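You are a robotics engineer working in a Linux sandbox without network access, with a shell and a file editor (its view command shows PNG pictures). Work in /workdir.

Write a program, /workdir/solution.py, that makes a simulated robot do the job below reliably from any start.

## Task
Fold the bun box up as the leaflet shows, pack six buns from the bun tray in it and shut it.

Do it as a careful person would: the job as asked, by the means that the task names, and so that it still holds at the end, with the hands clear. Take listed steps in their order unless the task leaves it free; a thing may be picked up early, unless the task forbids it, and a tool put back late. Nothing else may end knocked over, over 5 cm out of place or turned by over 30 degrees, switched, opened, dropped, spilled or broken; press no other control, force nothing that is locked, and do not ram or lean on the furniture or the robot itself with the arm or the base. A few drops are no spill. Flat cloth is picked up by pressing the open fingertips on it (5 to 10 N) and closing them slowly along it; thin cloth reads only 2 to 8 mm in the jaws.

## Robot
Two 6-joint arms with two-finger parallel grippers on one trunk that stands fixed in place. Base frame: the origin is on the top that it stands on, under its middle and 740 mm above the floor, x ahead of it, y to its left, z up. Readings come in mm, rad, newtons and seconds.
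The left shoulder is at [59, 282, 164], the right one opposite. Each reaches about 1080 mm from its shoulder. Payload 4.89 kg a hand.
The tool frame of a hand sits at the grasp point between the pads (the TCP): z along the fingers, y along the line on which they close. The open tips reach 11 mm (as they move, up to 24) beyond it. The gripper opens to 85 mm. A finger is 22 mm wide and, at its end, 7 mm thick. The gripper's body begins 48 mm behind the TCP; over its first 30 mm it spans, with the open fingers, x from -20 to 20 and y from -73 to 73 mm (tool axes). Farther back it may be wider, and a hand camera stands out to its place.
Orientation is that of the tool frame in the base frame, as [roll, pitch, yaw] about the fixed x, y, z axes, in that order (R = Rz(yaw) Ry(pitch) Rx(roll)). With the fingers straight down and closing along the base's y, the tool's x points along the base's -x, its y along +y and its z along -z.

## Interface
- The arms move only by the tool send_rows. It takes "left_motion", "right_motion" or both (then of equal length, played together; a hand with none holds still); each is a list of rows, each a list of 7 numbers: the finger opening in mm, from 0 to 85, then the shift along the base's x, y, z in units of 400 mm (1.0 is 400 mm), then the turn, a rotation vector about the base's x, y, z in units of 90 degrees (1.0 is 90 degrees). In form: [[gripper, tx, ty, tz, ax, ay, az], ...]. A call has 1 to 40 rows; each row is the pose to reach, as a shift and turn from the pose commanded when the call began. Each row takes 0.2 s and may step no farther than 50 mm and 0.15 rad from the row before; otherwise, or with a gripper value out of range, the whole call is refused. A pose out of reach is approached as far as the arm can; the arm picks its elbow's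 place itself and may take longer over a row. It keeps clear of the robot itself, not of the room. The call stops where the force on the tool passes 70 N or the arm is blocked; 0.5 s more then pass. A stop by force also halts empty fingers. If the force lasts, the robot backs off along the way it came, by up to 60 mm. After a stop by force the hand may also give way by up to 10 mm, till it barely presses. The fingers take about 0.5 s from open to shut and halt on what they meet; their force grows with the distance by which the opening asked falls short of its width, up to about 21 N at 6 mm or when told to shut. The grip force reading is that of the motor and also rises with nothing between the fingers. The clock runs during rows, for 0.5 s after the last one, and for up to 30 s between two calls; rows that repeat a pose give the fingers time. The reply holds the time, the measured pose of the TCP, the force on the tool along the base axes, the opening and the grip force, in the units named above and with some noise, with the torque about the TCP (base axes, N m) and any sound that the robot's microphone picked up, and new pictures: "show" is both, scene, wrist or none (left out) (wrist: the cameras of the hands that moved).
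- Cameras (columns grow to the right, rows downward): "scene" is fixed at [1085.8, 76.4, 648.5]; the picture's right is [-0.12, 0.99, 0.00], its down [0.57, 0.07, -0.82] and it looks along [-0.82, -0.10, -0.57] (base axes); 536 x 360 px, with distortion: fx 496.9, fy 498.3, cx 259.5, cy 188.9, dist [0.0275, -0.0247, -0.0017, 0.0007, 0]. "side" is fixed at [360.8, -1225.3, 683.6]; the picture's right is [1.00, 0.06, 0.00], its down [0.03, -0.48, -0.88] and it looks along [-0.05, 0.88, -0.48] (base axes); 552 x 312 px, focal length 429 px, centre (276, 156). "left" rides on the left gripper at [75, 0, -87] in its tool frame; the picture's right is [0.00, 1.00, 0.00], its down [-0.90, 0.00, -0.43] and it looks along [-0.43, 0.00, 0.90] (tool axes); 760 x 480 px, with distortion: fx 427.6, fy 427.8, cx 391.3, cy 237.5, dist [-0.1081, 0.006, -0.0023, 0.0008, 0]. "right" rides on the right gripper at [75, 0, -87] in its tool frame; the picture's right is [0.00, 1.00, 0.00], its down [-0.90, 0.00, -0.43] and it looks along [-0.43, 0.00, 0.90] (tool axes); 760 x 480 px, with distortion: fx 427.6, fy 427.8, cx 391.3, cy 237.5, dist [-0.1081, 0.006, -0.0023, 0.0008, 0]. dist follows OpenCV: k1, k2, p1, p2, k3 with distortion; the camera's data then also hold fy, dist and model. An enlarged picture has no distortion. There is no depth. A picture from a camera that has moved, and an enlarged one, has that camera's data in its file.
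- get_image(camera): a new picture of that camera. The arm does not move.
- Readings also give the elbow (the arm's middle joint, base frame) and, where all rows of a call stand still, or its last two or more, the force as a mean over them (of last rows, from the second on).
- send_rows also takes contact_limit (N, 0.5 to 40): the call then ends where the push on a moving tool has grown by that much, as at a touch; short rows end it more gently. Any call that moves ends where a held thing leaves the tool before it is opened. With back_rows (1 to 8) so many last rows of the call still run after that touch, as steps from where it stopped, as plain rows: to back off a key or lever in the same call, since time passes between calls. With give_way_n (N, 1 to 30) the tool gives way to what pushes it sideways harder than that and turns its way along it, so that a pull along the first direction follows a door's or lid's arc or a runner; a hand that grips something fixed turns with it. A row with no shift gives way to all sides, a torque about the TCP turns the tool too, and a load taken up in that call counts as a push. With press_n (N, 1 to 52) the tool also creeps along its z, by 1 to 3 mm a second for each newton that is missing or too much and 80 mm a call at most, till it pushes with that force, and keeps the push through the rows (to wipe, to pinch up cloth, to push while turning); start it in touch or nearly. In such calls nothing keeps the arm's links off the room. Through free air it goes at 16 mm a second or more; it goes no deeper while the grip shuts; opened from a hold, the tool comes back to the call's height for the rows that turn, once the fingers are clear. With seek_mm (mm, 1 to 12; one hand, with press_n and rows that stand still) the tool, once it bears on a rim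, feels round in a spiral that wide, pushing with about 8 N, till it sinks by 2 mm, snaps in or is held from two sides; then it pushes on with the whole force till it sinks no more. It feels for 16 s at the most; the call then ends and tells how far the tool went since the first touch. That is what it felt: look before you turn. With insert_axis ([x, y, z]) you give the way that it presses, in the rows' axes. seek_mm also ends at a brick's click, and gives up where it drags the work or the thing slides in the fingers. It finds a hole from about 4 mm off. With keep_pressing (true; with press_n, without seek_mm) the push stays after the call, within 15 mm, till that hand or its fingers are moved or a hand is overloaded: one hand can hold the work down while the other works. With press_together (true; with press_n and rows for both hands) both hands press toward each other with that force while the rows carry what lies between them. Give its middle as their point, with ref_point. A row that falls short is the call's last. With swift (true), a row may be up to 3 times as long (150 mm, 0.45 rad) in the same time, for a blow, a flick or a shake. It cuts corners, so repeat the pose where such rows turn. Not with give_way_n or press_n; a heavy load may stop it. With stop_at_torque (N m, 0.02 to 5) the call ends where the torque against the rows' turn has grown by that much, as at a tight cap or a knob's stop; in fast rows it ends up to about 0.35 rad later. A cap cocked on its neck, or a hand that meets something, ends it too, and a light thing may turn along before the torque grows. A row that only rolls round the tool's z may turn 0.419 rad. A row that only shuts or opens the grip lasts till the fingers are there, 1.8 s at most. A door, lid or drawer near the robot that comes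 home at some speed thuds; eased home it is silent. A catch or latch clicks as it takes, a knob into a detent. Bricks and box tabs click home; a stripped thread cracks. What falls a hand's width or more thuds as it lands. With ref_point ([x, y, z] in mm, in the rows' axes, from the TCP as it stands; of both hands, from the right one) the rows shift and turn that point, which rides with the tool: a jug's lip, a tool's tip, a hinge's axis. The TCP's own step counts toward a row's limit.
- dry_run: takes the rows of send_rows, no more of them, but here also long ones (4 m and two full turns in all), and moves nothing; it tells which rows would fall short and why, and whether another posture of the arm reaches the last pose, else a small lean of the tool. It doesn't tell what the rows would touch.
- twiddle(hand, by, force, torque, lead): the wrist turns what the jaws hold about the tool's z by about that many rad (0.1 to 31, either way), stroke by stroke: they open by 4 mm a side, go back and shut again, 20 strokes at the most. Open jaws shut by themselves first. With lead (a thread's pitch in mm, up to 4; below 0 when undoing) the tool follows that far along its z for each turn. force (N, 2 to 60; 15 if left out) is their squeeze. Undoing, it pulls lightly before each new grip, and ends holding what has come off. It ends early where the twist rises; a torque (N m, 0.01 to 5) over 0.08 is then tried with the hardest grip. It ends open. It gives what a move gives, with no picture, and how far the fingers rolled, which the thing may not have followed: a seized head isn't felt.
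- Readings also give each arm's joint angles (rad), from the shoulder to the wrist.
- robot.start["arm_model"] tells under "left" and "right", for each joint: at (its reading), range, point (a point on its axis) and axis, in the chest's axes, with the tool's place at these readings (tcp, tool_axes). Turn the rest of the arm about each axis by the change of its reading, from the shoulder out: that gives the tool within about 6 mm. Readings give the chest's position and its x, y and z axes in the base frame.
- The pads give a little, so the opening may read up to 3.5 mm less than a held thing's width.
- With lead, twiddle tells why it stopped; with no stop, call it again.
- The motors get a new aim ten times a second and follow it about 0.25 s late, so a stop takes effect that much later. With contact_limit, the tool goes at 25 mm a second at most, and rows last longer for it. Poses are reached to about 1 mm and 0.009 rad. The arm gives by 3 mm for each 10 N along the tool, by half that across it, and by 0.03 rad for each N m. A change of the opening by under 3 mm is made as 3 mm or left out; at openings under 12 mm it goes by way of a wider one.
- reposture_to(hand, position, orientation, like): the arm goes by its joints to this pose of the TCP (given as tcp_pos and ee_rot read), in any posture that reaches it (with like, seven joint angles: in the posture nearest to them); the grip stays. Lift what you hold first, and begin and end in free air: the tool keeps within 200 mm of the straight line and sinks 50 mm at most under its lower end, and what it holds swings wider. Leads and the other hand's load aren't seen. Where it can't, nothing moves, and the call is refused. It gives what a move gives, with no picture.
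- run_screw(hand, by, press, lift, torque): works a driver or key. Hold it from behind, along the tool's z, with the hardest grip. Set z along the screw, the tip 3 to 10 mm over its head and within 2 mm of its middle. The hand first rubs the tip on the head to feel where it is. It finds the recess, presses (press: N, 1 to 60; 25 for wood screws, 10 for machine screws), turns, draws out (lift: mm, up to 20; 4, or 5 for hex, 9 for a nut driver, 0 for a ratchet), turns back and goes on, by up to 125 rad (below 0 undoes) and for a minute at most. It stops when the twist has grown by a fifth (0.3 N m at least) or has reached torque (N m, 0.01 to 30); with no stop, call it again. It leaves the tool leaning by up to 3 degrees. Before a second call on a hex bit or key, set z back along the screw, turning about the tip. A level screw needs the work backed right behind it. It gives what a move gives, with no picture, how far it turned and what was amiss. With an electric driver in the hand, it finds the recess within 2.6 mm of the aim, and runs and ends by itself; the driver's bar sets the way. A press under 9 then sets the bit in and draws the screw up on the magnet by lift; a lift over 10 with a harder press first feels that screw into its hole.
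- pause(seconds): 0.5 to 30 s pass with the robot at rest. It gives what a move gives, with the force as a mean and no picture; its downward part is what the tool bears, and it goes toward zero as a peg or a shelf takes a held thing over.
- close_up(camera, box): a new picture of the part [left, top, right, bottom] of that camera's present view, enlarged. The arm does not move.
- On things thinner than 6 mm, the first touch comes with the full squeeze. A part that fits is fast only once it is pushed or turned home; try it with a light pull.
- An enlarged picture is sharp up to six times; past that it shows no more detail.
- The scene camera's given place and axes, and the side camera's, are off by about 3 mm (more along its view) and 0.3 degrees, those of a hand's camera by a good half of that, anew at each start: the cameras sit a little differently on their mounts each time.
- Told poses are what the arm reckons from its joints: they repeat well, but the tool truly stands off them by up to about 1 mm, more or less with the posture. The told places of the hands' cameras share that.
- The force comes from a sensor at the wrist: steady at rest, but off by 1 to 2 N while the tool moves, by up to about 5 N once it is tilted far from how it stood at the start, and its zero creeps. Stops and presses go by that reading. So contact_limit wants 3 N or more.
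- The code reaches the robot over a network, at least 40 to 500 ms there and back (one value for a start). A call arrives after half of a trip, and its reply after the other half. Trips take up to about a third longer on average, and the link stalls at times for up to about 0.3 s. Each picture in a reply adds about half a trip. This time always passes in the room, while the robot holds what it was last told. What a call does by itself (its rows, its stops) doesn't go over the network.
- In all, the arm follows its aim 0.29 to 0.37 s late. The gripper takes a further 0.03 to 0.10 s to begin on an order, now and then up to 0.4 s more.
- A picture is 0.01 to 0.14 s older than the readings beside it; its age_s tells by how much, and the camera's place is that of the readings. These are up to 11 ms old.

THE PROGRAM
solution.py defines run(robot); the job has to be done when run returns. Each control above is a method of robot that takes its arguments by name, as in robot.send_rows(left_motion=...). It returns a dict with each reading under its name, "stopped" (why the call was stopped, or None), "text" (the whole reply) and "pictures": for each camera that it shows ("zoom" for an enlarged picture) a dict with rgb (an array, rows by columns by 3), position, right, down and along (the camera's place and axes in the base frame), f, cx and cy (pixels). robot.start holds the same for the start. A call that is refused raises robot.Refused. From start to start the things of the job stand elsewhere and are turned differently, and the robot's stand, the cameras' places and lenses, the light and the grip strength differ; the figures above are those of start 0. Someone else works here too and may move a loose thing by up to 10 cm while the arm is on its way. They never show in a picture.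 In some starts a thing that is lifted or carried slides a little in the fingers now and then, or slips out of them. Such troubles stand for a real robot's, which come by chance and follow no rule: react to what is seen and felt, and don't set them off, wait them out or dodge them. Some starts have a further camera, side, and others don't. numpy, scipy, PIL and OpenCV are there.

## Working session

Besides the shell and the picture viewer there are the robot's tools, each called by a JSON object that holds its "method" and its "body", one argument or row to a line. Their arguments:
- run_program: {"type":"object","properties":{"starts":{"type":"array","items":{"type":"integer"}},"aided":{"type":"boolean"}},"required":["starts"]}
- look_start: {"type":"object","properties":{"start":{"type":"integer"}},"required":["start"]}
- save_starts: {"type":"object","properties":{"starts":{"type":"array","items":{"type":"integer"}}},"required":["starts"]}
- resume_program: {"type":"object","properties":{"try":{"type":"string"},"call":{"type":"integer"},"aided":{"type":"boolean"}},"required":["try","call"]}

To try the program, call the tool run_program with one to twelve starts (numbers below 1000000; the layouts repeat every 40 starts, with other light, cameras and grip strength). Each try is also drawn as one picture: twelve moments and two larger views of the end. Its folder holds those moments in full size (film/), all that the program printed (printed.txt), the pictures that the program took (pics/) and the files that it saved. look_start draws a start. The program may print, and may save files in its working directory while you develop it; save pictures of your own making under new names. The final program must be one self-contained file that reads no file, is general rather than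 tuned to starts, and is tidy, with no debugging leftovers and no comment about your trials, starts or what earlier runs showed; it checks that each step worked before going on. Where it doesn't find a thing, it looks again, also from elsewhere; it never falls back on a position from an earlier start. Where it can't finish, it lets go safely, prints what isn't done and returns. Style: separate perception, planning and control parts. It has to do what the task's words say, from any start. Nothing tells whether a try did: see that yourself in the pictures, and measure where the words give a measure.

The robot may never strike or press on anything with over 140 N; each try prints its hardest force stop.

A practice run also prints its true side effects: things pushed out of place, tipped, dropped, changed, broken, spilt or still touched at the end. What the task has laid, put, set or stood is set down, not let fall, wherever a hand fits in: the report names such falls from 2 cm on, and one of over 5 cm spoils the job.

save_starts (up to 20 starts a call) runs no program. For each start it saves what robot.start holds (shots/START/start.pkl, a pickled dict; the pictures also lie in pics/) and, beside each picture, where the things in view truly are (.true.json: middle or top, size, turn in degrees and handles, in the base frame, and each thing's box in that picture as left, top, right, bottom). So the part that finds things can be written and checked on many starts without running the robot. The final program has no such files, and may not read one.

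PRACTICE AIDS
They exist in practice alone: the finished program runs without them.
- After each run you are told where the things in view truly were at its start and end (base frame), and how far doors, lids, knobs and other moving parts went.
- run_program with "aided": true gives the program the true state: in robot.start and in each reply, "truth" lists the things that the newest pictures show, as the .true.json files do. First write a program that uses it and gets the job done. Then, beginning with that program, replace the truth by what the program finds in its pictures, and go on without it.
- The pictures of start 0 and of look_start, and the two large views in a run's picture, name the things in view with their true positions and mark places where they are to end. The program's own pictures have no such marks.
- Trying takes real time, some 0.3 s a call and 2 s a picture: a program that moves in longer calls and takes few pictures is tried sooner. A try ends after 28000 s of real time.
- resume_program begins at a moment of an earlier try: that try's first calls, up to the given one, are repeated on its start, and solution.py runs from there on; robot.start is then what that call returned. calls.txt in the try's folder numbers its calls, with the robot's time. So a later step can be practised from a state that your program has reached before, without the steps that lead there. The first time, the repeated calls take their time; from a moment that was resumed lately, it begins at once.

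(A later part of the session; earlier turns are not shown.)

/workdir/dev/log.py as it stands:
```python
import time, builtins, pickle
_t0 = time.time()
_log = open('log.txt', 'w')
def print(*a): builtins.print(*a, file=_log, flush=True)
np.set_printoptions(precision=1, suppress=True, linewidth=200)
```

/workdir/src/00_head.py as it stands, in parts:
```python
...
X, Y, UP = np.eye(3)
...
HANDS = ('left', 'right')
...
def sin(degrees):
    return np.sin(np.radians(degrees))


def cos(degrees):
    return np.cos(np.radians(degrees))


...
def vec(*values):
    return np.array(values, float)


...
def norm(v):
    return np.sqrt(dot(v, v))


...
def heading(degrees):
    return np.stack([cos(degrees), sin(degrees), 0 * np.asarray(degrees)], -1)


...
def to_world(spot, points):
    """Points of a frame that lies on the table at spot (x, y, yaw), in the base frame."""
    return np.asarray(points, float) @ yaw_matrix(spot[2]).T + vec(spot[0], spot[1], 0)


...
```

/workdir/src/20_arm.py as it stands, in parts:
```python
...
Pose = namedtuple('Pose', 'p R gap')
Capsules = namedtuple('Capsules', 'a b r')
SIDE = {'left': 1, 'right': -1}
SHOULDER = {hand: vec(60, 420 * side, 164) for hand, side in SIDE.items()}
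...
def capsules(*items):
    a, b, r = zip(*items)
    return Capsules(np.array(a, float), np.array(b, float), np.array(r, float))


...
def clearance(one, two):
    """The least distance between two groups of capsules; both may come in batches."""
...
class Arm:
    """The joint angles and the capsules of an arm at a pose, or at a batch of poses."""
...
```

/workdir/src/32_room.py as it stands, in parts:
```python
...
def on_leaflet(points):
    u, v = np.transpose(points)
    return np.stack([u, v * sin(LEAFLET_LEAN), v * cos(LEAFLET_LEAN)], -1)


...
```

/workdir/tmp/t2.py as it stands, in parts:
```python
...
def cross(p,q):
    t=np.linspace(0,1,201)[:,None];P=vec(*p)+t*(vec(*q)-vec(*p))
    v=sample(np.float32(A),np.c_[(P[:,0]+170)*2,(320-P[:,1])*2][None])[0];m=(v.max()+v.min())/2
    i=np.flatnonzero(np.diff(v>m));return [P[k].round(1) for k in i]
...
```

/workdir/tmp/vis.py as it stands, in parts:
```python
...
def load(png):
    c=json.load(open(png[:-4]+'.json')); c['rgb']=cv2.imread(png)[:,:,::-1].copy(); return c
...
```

View /workdir/tmp/a.png

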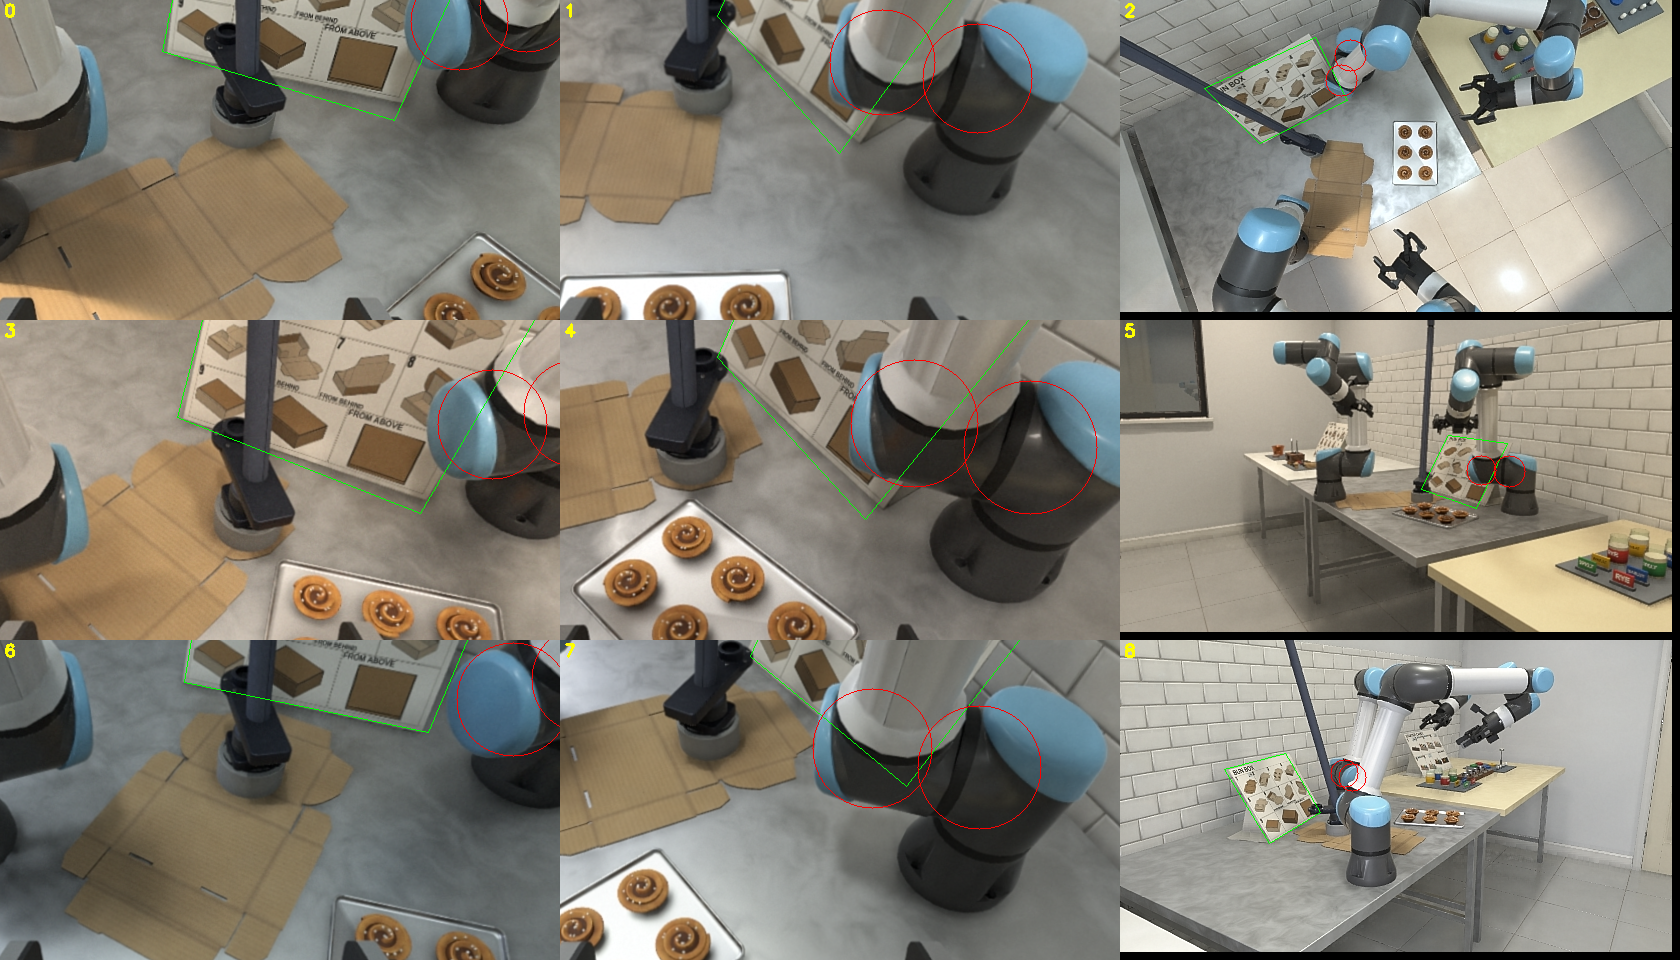

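```bash
cd /workdir && cat > tmp/p5.py <<'E'
from P import *
W=pickle.load(open('/workdir/tmp/worlds.pkl','rb'))
u,v=np.meshgrid(np.linspace(-215,215,44),np.linspace(0,310,32));B=on_leaflet(np.c_[u.ravel(),v.ravel()])
for i,w in W.items():
    P_=to_world(w['leaflet'],B);C=Capsules(P_,P_,0*P_[:,0]);out=[]
    for h in HANDS:
      row=[]
      for sw in(0,-15,-30,-45,-60,-75):
        sw*=SIDE[h];ahead=heading(sw);inw=SIDE[h]*np.cross(ahead,UP);b=SHOULDER[h]
        row.append(int(clearance(capsules((b+38*inw,b+138*inw,62),(b+138*inw,b+138*inw+425*(ahead*sin(15)+UP*cos(15)),52)),C)))
      out.append(row)
    if min(min(out[0]),min(out[1]))<45: print(i,w['leaflet'],out[0] if min(out[0])<45 else ('R',out[1]),round(float(Arm('left',Pose(*w['start']['left'])).swing)))
E
python3 tmp/p5.py; python3 - <<'E'
import pickle
s=pickle.load(open('/workdir/shots/0/start.pkl','rb'))
print(s['arm_model']['left']['range'],s['arm_model']['right']['range'])
E
```

```text
0 [-86.9  92.8  45.5] [0, -28, -57, -48, -48, -40] -1
1 [-105.3  105.5   44.5] [12, -13, -41, -53, -48, -51] -3
3 [-189.3  173.3   46.5] [96, 80, 57, 28, -1, -25] -7
4 [-151.2  130.    62. ] [112, 90, 61, 31, 6, 0] 13
5 [-197.1  138.6   39.5] [81, 55, 24, -6, -29, -23] -7
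7 [-139.   103.3   34.5] [11, -20, -52, -46, -49, -43] 22
9 [-231.7  180.1   49.5] [144, 127, 101, 71, 43, 23] 2
10 [-176.1   77.6   54.5] [109, 77, 48, 25, 18, 32] -3
11 [-175.6  122.7   48.5] [90, 63, 32, 3, -17, -13] -14
12 [-177.7  112.4   45.5] [82, 53, 21, -6, -21, -7] 5
14 [-184.3   34.8   40.5] [82, 51, 29, 24, 29, 32] -14
16 [-177.2  169.    42. ] [71, 53, 31, 4, -25, -52] -9
19 [-173.1  139.    54.5] [107, 85, 57, 26, 0, -8] -7
21 [-154.9   83.9   65.5] [127, 96, 66, 42, 31, 39] -4
23 [-114.8  139.6   66. ] [93, 75, 49, 19, -7, -21] 10
24 [-120.    95.9   39.5] [9, -21, -51, -47, -50, -43] 6
27 [-190.4  126.2   55.5] [126, 100, 69, 40, 18, 14] 23
28 [-188.3   57.7   43. ] [87, 54, 27, 14, 20, 29] 6
30 [-158.4   99.8   64.5] [126, 98, 67, 41, 25, 28] 25
31 [-178.8  178.9   54. ] [110, 97, 76, 48, 18, -6] 1
32 [-185.  173.   57.] [126, 111, 88, 58, 29, 8] 3
33 [-179.8   84.7   56. ] [118, 86, 56, 32, 22, 32] 10
34 [-185.1  146.    55. ] [119, 99, 70, 40, 14, 1] -17
38 [-123.3  107.6   40.5] [16, -11, -41, -53, -50, -49] 17
39 [-203.3  124.8   53.5] [131, 104, 73, 44, 23, 20] 11
[[-2.96706, 2.96706], [-1.65806, 1.95477], [0.0, 0.0], [0.03491, 2.86234], [-1.15192, 4.76475], [-2.96706, 2.96706], [-3.05433, 3.05433]] [[-2.96706, 2.96706], [-1.65806, 1.95477], [0.0, 0.0], [0.03491, 2.86234], [-1.15192, 4.76475], [-2.96706, 2.96706], [-3.05433, 3.05433]]
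```

```bash
cd /workdir && cat > dev/s2.py <<'E'
def run(robot):
    r = robot.start
    get = lambda h: Pose(vec(*r[h+'_tcp_pos']), Rotation.from_euler('xyz', r[h+'_ee_rot']).as_matrix(), 85.)
    def go(h, p, yaw=0, n=None, **kw):
        a = get(h); n = n or int(norm(p-a.p)/35)+1
        return robot.send_rows(**{h+'_motion': [[85., *map(float, (p-a.p)*t/400), 0, 0, yaw*t/90] for t in np.linspace(0, 1, n+1)[1:]]}, **kw)
    r = go('right', vec(450, -600, 350))
    def at(sw): return SHOULDER['left']+520*heading(sw)+133*heading(sw-90)+UP*140
    r = go('left', at(5))
    for sw in range(0, -66, -5):
        r = go('left', at(sw), -5, 4, **({'show': 'scene'} if sw in (-20, -65) else {}))
        print(sw, r['left_joint angles'][:2], r['stopped'], [l for l in r['text'].split('\n') if 'press' in l or 'heard' in l])
        if r['stopped']: break
    robot.get_image(camera='side')
E
./mk src/00_head.py dev/log.py src/20_arm.py dev/s2.py
```

```text
(no output)
```

{"method": "run_program", "body": {
  "starts": [0,5]
}}

```text
start 0: the program ran to its end; ended at 31 s after 17 calls; force stops 0; side effects: bun box leaflet is still touched; picture: runs/044_start0/film.png
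truly, at the start (base frame, mm): bun box middle [188.0, -233.0, 2.0], turned 13.0 degrees; bun middle [361.0, 187.0, 18.0], turned -74.0 degrees; bun box inside top [188.0, -231.0, 3.0], turned 13.0 degrees; bun middle [502.0, 44.0, 18.0], turned 85.0 degrees; bun middle [416.0, 16.0, 18.0], turned 18.0 degrees; bun middle [474.0, 130.0, 18.0], turned -141.0 degrees; bun middle [446.0, 215.0, 18.0], turned -7.0 degrees; bun middle [388.0, 102.0, 18.0], turned 152.0 degrees; bun tray middle [431.0, 116.0, 6.0], turned 18.0 degrees; bun box right front ear middle [332.0, -303.0, 2.0], turned to -0.0 degrees (shut 90.0, open 0.0); bun box right side middle [310.0, -205.0, 2.0], turned to 0.0 degrees (shut 90.0, open 0.0); bun box right back ear middle [288.0, -109.0, 2.0], turned to 0.0 degrees (shut 90.0, open 0.0)
truly, at the end (base frame, mm): bun box middle [188.0, -233.0, 2.0], turned 13.0 degrees; bun middle [361.0, 187.0, 18.0], turned -74.0 degrees; bun box inside top [188.0, -231.0, 3.0], turned 13.0 degrees; bun middle [502.0, 44.0, 18.0], turned 85.0 degrees; bun middle [416.0, 16.0, 18.0], turned 18.0 degrees; bun middle [474.0, 130.0, 18.0], turned -141.0 degrees; bun middle [446.0, 215.0, 18.0], turned -7.0 degrees; bun middle [388.0, 102.0, 18.0], turned 152.0 degrees; bun box back wall middle [166.0, -135.0, 2.0], turned to -0.0 degrees (shut 90.0, open 0.0); bun box lid middle [145.0, -43.0, 2.0], turned to -0.0 degrees (shut 90.0, open 0.0); bun box left back ear middle [45.0, -163.0, 2.0], turned to 0.0 degrees (shut 90.0, open 0.0); bun box right back ear middle [288.0, -109.0, 2.0], turned to 0.0 degrees (shut 90.0, open 0.0); bun box left lid wing middle [34.0, -65.0, 2.0], turned to 0.0 degrees (shut 90.0, open 0.0); bun box right lid wing middle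 [256.0, -15.0, 2.0], turned to 0.0 degrees (shut 90.0, open 0.0); bun box lid flap middle [126.0, 44.0, 2.0], turned to 0.0 degrees (shut 90.0, open 0.0); bun box left side middle [67.0, -260.0, 2.0], turned to 0.0 degrees (shut 90.0, open 0.0)
truly, parts that move: bun box right front ear turns from 90 (shut) to 0 (open) degrees: -0 at the start, -0 to -0 on the way, -0 at the end; bun box right side turns from 90 (shut) to 0 (open) degrees: 0 at the start, 0 to 0 on the way, 0 at the end; bun box right back ear turns from 90 (shut) to 0 (open) degrees: 0 at the start, 0 to 0 on the way, 0 at the end; bun box right lid wing turns from 90 (shut) to 0 (open) degrees: 0 at the start, 0 to 0 on the way, 0 at the end; bun box lid turns from 90 (shut) to 0 (open) degrees: -0 at the start, -0 to -0 on the way, -0 at the end; bun box lid flap turns from 90 (shut) to 0 (open) degrees: 0 at the start, 0 to 0 on the way, 0 at the end; bun box back wall turns from 90 (shut) to 0 (open) degrees: -0 at the start, -0 to -0 on the way, -0 at the end; bun box left lid wing turns from 90 (shut) to 0 (open) degrees: 0 at the start, 0 to 0 on the way, 0 at the end

start 5: the program ran to its end; ended at 26 s after 17 calls; force stops 0; side effects: none; picture: runs/044_start5/film.png
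truly, at the start (base frame, mm): bun box middle [143.0, -253.0, 2.0], turned 41.0 degrees; bun middle [267.0, 19.0, 18.0], turned -15.0 degrees; bun box inside top [142.0, -252.0, 3.0], turned 41.0 degrees; bun middle [315.0, 193.0, 18.0], turned -107.0 degrees; bun middle [402.0, 169.0, 18.0], turned -40.0 degrees; bun middle [291.0, 106.0, 18.0], turned 119.0 degrees; bun middle [354.0, -5.0, 18.0], turned 52.0 degrees; bun middle [378.0, 82.0, 18.0], turned -174.0 degrees; bun tray middle [334.0, 94.0, 6.0], turned -15.0 degrees; bun box right front ear middle [302.0, -248.0, 2.0], turned to -0.0 degrees (shut 90.0, open 0.0); bun box right side middle [237.0, -172.0, 2.0], turned to 0.0 degrees (shut 90.0, open 0.0)
truly, at the end (base frame, mm): bun box middle [143.0, -253.0, 2.0], turned 41.0 degrees; bun middle [267.0, 19.0, 18.0], turned -15.0 degrees; bun box inside top [142.0, -252.0, 3.0], turned 41.0 degrees; bun middle [315.0, 193.0, 18.0], turned -107.0 degrees; bun middle [402.0, 169.0, 18.0], turned -40.0 degrees; bun middle [291.0, 106.0, 18.0], turned 119.0 degrees; bun middle [354.0, -5.0, 18.0], turned 52.0 degrees; bun middle [378.0, 82.0, 18.0], turned -174.0 degrees; bun box right back ear middle [172.0, -97.0, 2.0], turned to 0.0 degrees (shut 90.0, open 0.0); bun box right lid wing middle [100.0, -29.0, 2.0], turned to 0.0 degrees (shut 90.0, open 0.0); bun box right side middle [237.0, -172.0, 2.0], turned to 0.0 degrees (shut 90.0, open 0.0); bun box back wall middle [78.0, -178.0, 2.0], turned to -0.0 degrees (shut 90.0, open 0.0); bun box lid middle [16.0, -106.0, 2.0], turned to -0.0 degrees (shut 90.0, open 0.0); bun box right front ear middle [302.0, -248.0, 2.0], turned to -0.0 degrees (shut 90.0, open 0.0); bun box lid flap middle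 [-43.0, -38.0, 2.0], turned to 0.0 degrees (shut 90.0, open 0.0); bun box front wall middle [208.0, -329.0, 2.0], turned to -0.0 degrees (shut 90.0, open 0.0)
truly, parts that move: bun box right front ear turns from 90 (shut) to 0 (open) degrees: -0 at the start, -0 to -0 on the way, -0 at the end; bun box right side turns from 90 (shut) to 0 (open) degrees: 0 at the start, 0 to 0 on the way, 0 at the end; bun box right back ear turns from 90 (shut) to 0 (open) degrees: 0 at the start, 0 to 0 on the way, 0 at the end; bun box right lid wing turns from 90 (shut) to 0 (open) degrees: 0 at the start, 0 to 0 on the way, 0 at the end; bun box back wall turns from 90 (shut) to 0 (open) degrees: -0 at the start, -0 to -0 on the way, -0 at the end; bun box front wall turns from 90 (shut) to 0 (open) degrees: -0 at the start, -0 to -0 on the way, -0 at the end; bun box lid turns from 90 (shut) to 0 (open) degrees: -0 at the start, -0 to -0 on the way, -0 at the end; bun box lid flap turns from 90 (shut) to 0 (open) degrees: 0 at the start, 0 to 0 on the way, 0 at the end
```

```bash
cd /workdir; ls src dev tmp | head -150; cat runs/044_start0/log.txt; cat runs/044_start5/log.txt
```

```text
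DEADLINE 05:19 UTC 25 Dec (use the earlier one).
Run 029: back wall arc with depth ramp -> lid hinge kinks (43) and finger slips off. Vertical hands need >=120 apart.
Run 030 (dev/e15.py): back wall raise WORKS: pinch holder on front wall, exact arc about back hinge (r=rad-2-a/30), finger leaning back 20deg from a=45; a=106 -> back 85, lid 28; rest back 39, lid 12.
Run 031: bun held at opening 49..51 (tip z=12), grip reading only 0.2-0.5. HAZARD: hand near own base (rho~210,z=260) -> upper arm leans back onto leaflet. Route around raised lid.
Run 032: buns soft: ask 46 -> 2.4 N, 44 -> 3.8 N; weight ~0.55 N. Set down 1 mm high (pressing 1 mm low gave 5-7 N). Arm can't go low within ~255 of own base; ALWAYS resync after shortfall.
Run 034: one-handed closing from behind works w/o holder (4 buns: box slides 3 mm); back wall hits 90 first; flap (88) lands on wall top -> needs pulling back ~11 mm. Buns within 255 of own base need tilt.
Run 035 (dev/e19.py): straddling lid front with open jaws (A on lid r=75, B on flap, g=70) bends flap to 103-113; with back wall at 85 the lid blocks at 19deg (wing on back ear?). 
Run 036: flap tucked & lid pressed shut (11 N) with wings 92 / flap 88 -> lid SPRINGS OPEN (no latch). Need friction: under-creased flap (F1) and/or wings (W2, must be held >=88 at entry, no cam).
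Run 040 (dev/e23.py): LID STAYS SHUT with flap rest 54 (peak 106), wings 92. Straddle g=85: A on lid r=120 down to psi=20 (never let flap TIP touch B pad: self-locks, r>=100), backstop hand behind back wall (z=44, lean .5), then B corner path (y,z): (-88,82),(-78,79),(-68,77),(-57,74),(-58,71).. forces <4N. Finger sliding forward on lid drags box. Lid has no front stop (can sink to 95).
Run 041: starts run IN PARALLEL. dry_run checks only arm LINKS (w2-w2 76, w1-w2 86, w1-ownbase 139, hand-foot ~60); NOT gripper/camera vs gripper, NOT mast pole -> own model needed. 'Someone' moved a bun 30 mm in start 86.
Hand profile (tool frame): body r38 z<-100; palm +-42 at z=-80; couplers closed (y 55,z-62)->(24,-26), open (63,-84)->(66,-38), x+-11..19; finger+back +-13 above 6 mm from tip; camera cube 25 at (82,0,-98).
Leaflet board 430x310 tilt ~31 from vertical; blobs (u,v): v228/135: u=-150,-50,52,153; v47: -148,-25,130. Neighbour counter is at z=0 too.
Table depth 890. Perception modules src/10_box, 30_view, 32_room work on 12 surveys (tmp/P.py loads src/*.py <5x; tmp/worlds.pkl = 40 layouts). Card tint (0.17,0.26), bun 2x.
dev:
e1.py
e10.py
e11.py
e12.py
e13.py
e14.py
e15.py
e16.py
e17.py
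e18.py
e19.py
e2.py
e20.py
e21.py
e22.py
e23.py
e24.py
e25.py
e3.py
e4.py
e5.py
e6.py
e7.py
e8.py
e9.py
kin.py
lib.py
log.py
ops.py
ops2.py
s1.py
s2.py

src:
00_head.py
10_box.py
20_arm.py
30_view.py
32_room.py
40_room.py
42_ways.py
44_plan.py

tmp:
P.py
S.pkl
a.png
a40.png
a57.png
a65.png
a77.png
avg.npy
c1.py
chk.py
fit2.py
fit3.py
fit4.py
fitcol.py
geo.py
hand.py
l1.py
l2.py
lay.py
lay0.png
lay1.png
m.png
m2.png
mont.py
p1.py
p2.py
p3.py
p4.py
p5.py
t1.py
t2.py
t3.py
t4.py
t5.py
t_arm.py
vis.py
worlds.pkl
0 [0.0, 0.07] None []
-5 [0.087, 0.07] None []
-10 [0.171, 0.068] None []
-15 [0.264, 0.07] None []
-20 [0.346, 0.07] None []
-25 [0.435, 0.072] None []
-30 [0.525, 0.072] None []
-35 [0.613, 0.07] None []
-40 [0.696, 0.066] None []
-45 [0.785, 0.066] None []
-50 [0.871, 0.072] None []
-55 [0.96, 0.07] None []
-60 [1.049, 0.07] None []
-65 [1.133, 0.07] None []
0 [0.002, 0.073] None []
-5 [0.082, 0.07] None []
-10 [0.175, 0.072] None []
-15 [0.258, 0.07] None []
-20 [0.347, 0.068] None []
-25 [0.435, 0.072] None []
-30 [0.524, 0.073] None []
-35 [0.607, 0.07] None []
-40 [0.698, 0.07] None []
-45 [0.785, 0.072] None []
-50 [0.871, 0.075] None []
-55 [0.958, 0.068] None []
-60 [1.045, 0.07] None []
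-65 [1.133, 0.072] None []
```

```bash
cd /workdir; cat src/00_head.py src/10_box.py src/20_arm.py
```

```text
"""Folds the bun box up, packs six buns in it and shuts it.

Lengths are in mm and angles in degrees. The parts, in this order: the models of the box and
the arms, perception, planning, control, and the job that ties them together.
"""
import itertools
from collections import namedtuple

import cv2
import numpy as np
from scipy.sparse import csr_matrix
from scipy.sparse.csgraph import dijkstra
from scipy.spatial.transform import Rotation

X, Y, UP = np.eye(3)
DOWN = -UP
HANDS = ('left', 'right')


class Trouble(Exception):
    """A step did not go as planned."""


def other(hand):
    return HANDS[hand == 'left']


def sin(degrees):
    return np.sin(np.radians(degrees))


def cos(degrees):
    return np.cos(np.radians(degrees))


def wrap(degrees):
    return (degrees + 180) % 360 - 180


def vec(*values):
    return np.array(values, float)


def dot(a, b):
    return np.einsum('...i,...i->...', a, b)


def norm(v):
    return np.sqrt(dot(v, v))


def unit(v):
    v = np.asarray(v, float)
    return v / (norm(v)[..., None] + 1e-12)


def turn(axis, degrees):
    return Rotation.from_rotvec(unit(axis) * np.radians(degrees)).as_matrix()


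def heading(degrees):
    return np.stack([cos(degrees), sin(degrees), 0 * np.asarray(degrees)], -1)


def yaw_matrix(degrees):
    x = heading(degrees)
    return np.stack([x, np.cross(UP, x), np.broadcast_to(UP, x.shape)], -1)


def to_world(spot, points):
    """Points of a frame that lies on the table at spot (x, y, yaw), in the base frame."""
    return np.asarray(points, float) @ yaw_matrix(spot[2]).T + vec(spot[0], spot[1], 0)


def to_local(spot, points):
    return (np.asarray(points, float) - vec(spot[0], spot[1], 0)) @ yaw_matrix(spot[2])


# ---------------------------------------------------------------- model: the things of the job

# The box frame lies under the middle of the box's floor, with y toward the lid. A panel turns up
# about the line that lies `hinge` along `out` in the flat blank.
Panel = namedtuple('Panel', 'parent out hinge outline')

CARD = 3
BUN_RADIUS = 26
TRAY_HALF = vec(100, 145)
TRAY_PLACES = np.array([(x, y, 0) for x in (-45, 45) for y in (-90, 0, 90)], float)
LEAFLET_HALF_WIDTH, LEAFLET_LENGTH, LEAFLET_LEAN = 215, 310, 31
SIDES = {'left': -1, 'right': 1}
ENDS = {'front': -1, 'back': 1}


def symmetric(*half):
    return np.array(half + tuple((-x, y) for x, y in half[::-1]), float)


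def blank_panels():
    panels = {
        'floor': Panel(None, Y, 0, symmetric((99, -74), (99, 74))),
        'front': Panel('floor', -Y, 74, symmetric((99, -125), (99, -74))),
        'rim': Panel('front', -Y, 125, symmetric((97, -132), (97, -125))),
        'inner': Panel('rim', -Y, 132, symmetric((94.5, -179.5), (97, -132))),
        'back': Panel('floor', Y, 74, symmetric((99, 74), (99, 124.5))),
        'lid': Panel('back', Y, 124.5, symmetric((95.5, 124.5), (95.5, 263))),
        'flap': Panel('lid', Y, 263, symmetric((90, 263), (78.5, 305.5))),
    }
    for side, sx in SIDES.items():
        panels[f'{side} wall'] = Panel('floor', sx * X, 99, vec(sx, 1) * vec(
            (99, -71), (150.5, -71), (150.5, 71), (99, 71)))
        panels[f'{side} wing'] = Panel('lid', sx * X, 95, vec(sx, 1) * vec(
            (95, 130), (120, 147), (138.5, 177), (138.5, 240), (95, 257)))
        for end, sy in ENDS.items():
            panels[f'{side} {end} ear'] = Panel(f'{side} wall', sy * Y, 71, vec(sx, sy) * vec(
                (103, 71), (149, 71), (149, 113), (138, 129.5), (103, 129.5)))
    return panels


PANELS = blank_panels()


def panel_frames(folds):
    """For each panel, the turn and shift that take it from the flat blank to its place."""
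    frames = {}
    for name, (parent, out, hinge, _) in PANELS.items():
        R, t = frames.get(parent, (np.eye(3), np.zeros(3)))
        if folds.get(name):
            own, pivot = turn(np.cross(out, UP), folds[name]), out * hinge + UP * CARD / 2
            R, t = R @ own, t + R @ (pivot - own @ pivot)
        frames[name] = R, t
    return frames


def on_panel(frame, points, level=CARD / 2):
    R, t = frame
    return np.asarray(points) @ R[:, :2].T + level * R[:, 2] + t


def along_outline(outline, step):
    """Points along a polygon, and its direction at each."""
    points, ways = [], []
    for a, b in zip(outline, np.roll(outline, -1, 0)):
        count = max(1, round(norm(b - a) / step))
        points += [a + (b - a) * (i + 0.5) / count for i in range(count)]
        ways += [unit(b - a)] * count
    return np.array(points), np.array(ways)
# ---------------------------------------------------------------- model: the arms

Pose = namedtuple('Pose', 'p R gap')
Capsules = namedtuple('Capsules', 'a b r')

SIDE = {'left': 1, 'right': -1}
SHOULDER = {hand: vec(60, 420 * side, 164) for hand, side in SIDE.items()}
UPPER_ARM, FOREARM, WRIST_OFFSET, WRIST_LINK, WRIST_TO_TCP = 425, 392.2, 133.3, 100, 242
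CAMERA_TILT = 25.5

# The capsules of an arm: shoulder, upper arm, elbow, forearm, two wrist links, and from HAND on
# the hand's body, palm, camera, two knuckles and, from FINGERS on, two fingers.
ARM_RADII = vec(66, 52, 58, 42, 48, 41, 40, 22, 21, 11, 11, 11, 11)
WRIST, HAND, FINGERS = 4, 6, 11


def capsules(*items):
    a, b, r = zip(*items)
    return Capsules(np.array(a, float), np.array(b, float), np.array(r, float))


def join(*groups):
    return Capsules(*(np.concatenate(field) for field in zip(*groups)))


def some(group, index):
    return Capsules(group.a[..., index, :], group.b[..., index, :], group.r[index])


MAST = capsules(((0, 0, 0), (0, 0, 900), 24), ((0, 0, 0), (0, 0, 25), 50),
                ((15, 0, 70), (-90, 0, 70), 35))
PEDESTAL = {hand: capsules((at - 164 * UP, at, 76)) for hand, at in SHOULDER.items()}


def clearance(one, two):
    """The least distance between two groups of capsules; both may come in batches."""
    a, b = one.a[..., :, None, :], two.a[..., None, :, :]
    u, v, w = one.b[..., :, None, :] - a, two.b[..., None, :, :] - b, a - b
    uu, uv, vv, uw, vw = dot(u, u) + 1e-6, dot(u, v), dot(v, v) + 1e-6, dot(u, w), dot(v, w)
    s = np.clip((uv * vw - vv * uw) / (uu * vv - uv * uv + 1e-3), 0, 1)
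    t = np.clip((uv * s + vw) / vv, 0, 1)
    s = np.clip((uv * t - uw) / uu, 0, 1)
    apart = norm(w + s[..., None] * u - t[..., None] * v)
    return (apart - one.r[:, None] - two.r).min((-1, -2))


def tip_reach(gap):
    """How far the fingertips stand out beyond the TCP at this opening."""
    return 24 + 57.15 * (np.sqrt(1 - (np.asarray(gap) / 114.3 - 0.0924) ** 2) - 0.9957)


def tool_axes(along, closing):
    z = unit(along)
    y = unit(closing - z * dot(closing, z))
    return np.column_stack([np.cross(y, z), y, z])


def tip_at(point, R, gap=0):
    return Pose(point - R[:, 2] * tip_reach(gap), R, gap)


def shifted(pose, by):
    return pose._replace(p=pose.p + by)


def stack(poses):
    return Pose(*(np.array(field, float) for field in zip(*poses)))


def placed(spot, pose):
    """Poses given in the box frame, in the base frame; a batch of spots adds a first axis."""
    spot = np.asarray(spot, float)
    spot = spot.reshape(spot.shape[:-1] + (1,) * np.ndim(pose.gap) + (3,))
    M = yaw_matrix(spot[..., 2])
    p = dot(M, pose.p[..., None, :]) + spot * vec(1, 1, 0)
    return Pose(p, M @ pose.R, pose.gap + 0 * p[..., 0])


def hand_segments(pose):
    """The two ends of each capsule from HAND on."""
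    p, (x, y, z) = pose.p, np.moveaxis(pose.R, -1, 0)
    gap = np.asarray(pose.gap, float)[..., None]
    wide = gap / 85
    ends = [(p - 255 * z, p - 135 * z), (p - 76 * z - 22 * y, p - 76 * z + 22 * y),
            (p + 82 * x - 98 * z, p + 45 * x - 116 * z)]
    ends += [(p + s * (52 + 13 * wide) * y - (62 + 22 * wide) * z,
              p + s * (22 + 44 * wide) * y - (26 + 12 * wide) * z) for s in (1, -1)]
    ends += [(p + s * (gap / 2 + 4) * y - (45 + 5 * wide) * z,
              p + s * (gap / 2 + 2) * y + (tip_reach(gap) - 10) * z) for s in (1, -1)]
    return ends


def as_capsules(ends, radii):
    return Capsules(*(np.stack(np.broadcast_arrays(*field), -2) for field in zip(*ends)), radii)


def hand_capsules(pose):
    return as_capsules(hand_segments(pose), ARM_RADII[HAND:])


def wrist_axes(hand, p, z):
    """The wrist's centre from the shoulder, the arm's plane and the axis of the fifth joint."""
    side = SIDE[hand]
    wrist = p - WRIST_TO_TCP * z - SHOULDER[hand]
    out = np.maximum(norm(wrist[..., :2]), WRIST_OFFSET + 1)
    swing = np.degrees(np.arctan2(wrist[..., 1], wrist[..., 0])
                       + side * np.arcsin(WRIST_OFFSET / out))
    ahead = heading(swing)
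    inward = side * np.cross(ahead, UP)
    return wrist, swing, ahead, inward, side * unit(np.cross(inward, z))


class Arm:
    """The joint angles and the capsules of an arm at a pose, or at a batch of poses."""

    def __init__(self, hand, pose):
        z, x = pose.R[..., 2], pose.R[..., 0]
        wrist, self.swing, ahead, inward, fifth = wrist_axes(hand, pose.p, z)
        span = wrist - WRIST_LINK * fifth
        far, high = dot(span, ahead), span[..., 2]
        self.bend = np.degrees(np.arccos(np.clip(
            (far ** 2 + high ** 2 - UPPER_ARM ** 2 - FOREARM ** 2) / (2 * UPPER_ARM * FOREARM),
            -1, 1)))
        self.lean = np.degrees(np.arctan2(far, high) - np.arctan2(
            FOREARM * sin(self.bend), UPPER_ARM + FOREARM * cos(self.bend)))
        self.roll = np.degrees(np.arctan2(dot(np.cross(fifth, x), z), -dot(fifth, x)))
        base = SHOULDER[hand]
        elbow = base + UPPER_ARM * (ahead * sin(self.lean)[..., None]
                                    + UP * cos(self.lean)[..., None])
        centre = base + wrist
        first = centre - WRIST_LINK * fifth - WRIST_OFFSET * inward
        ends = [(base + 38 * inward, base + 150 * inward),
                (base + 138 * inward, elbow + 138 * inward),
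                (elbow + 20 * inward, elbow + 145 * inward), (elbow, first),
                (first, first + 110 * inward), (centre - 122 * fifth, centre)]
        self.hand = hand
        self.body = as_capsules(ends + hand_segments(pose), ARM_RADII)

    def own_margin(self):
        """How far the arm is from its joints' ends and from its own pedestal and shoulder."""
        joints = np.minimum.reduce([2 * (168 - abs(self.roll)), 3 * (160 - self.bend),
                                    self.bend - 15, 130 - abs(self.swing)])
        return np.minimum.reduce([
            joints,
            clearance(some(self.body, slice(WRIST, None)), PEDESTAL[self.hand]) - 16,
            clearance(some(self.body, slice(WRIST + 1, None)), some(self.body, slice(2))) - 20])


def rolled(hand, p, z, roll):
    """The tool's axes, given its z and the angle of the last joint."""
    fifth = wrist_axes(hand, p, z)[4]
    x = np.cross(z, fifth) * sin(roll)[..., None] - fifth * cos(roll)[..., None]
    return np.stack([x, np.cross(z, x), z], -1)
```

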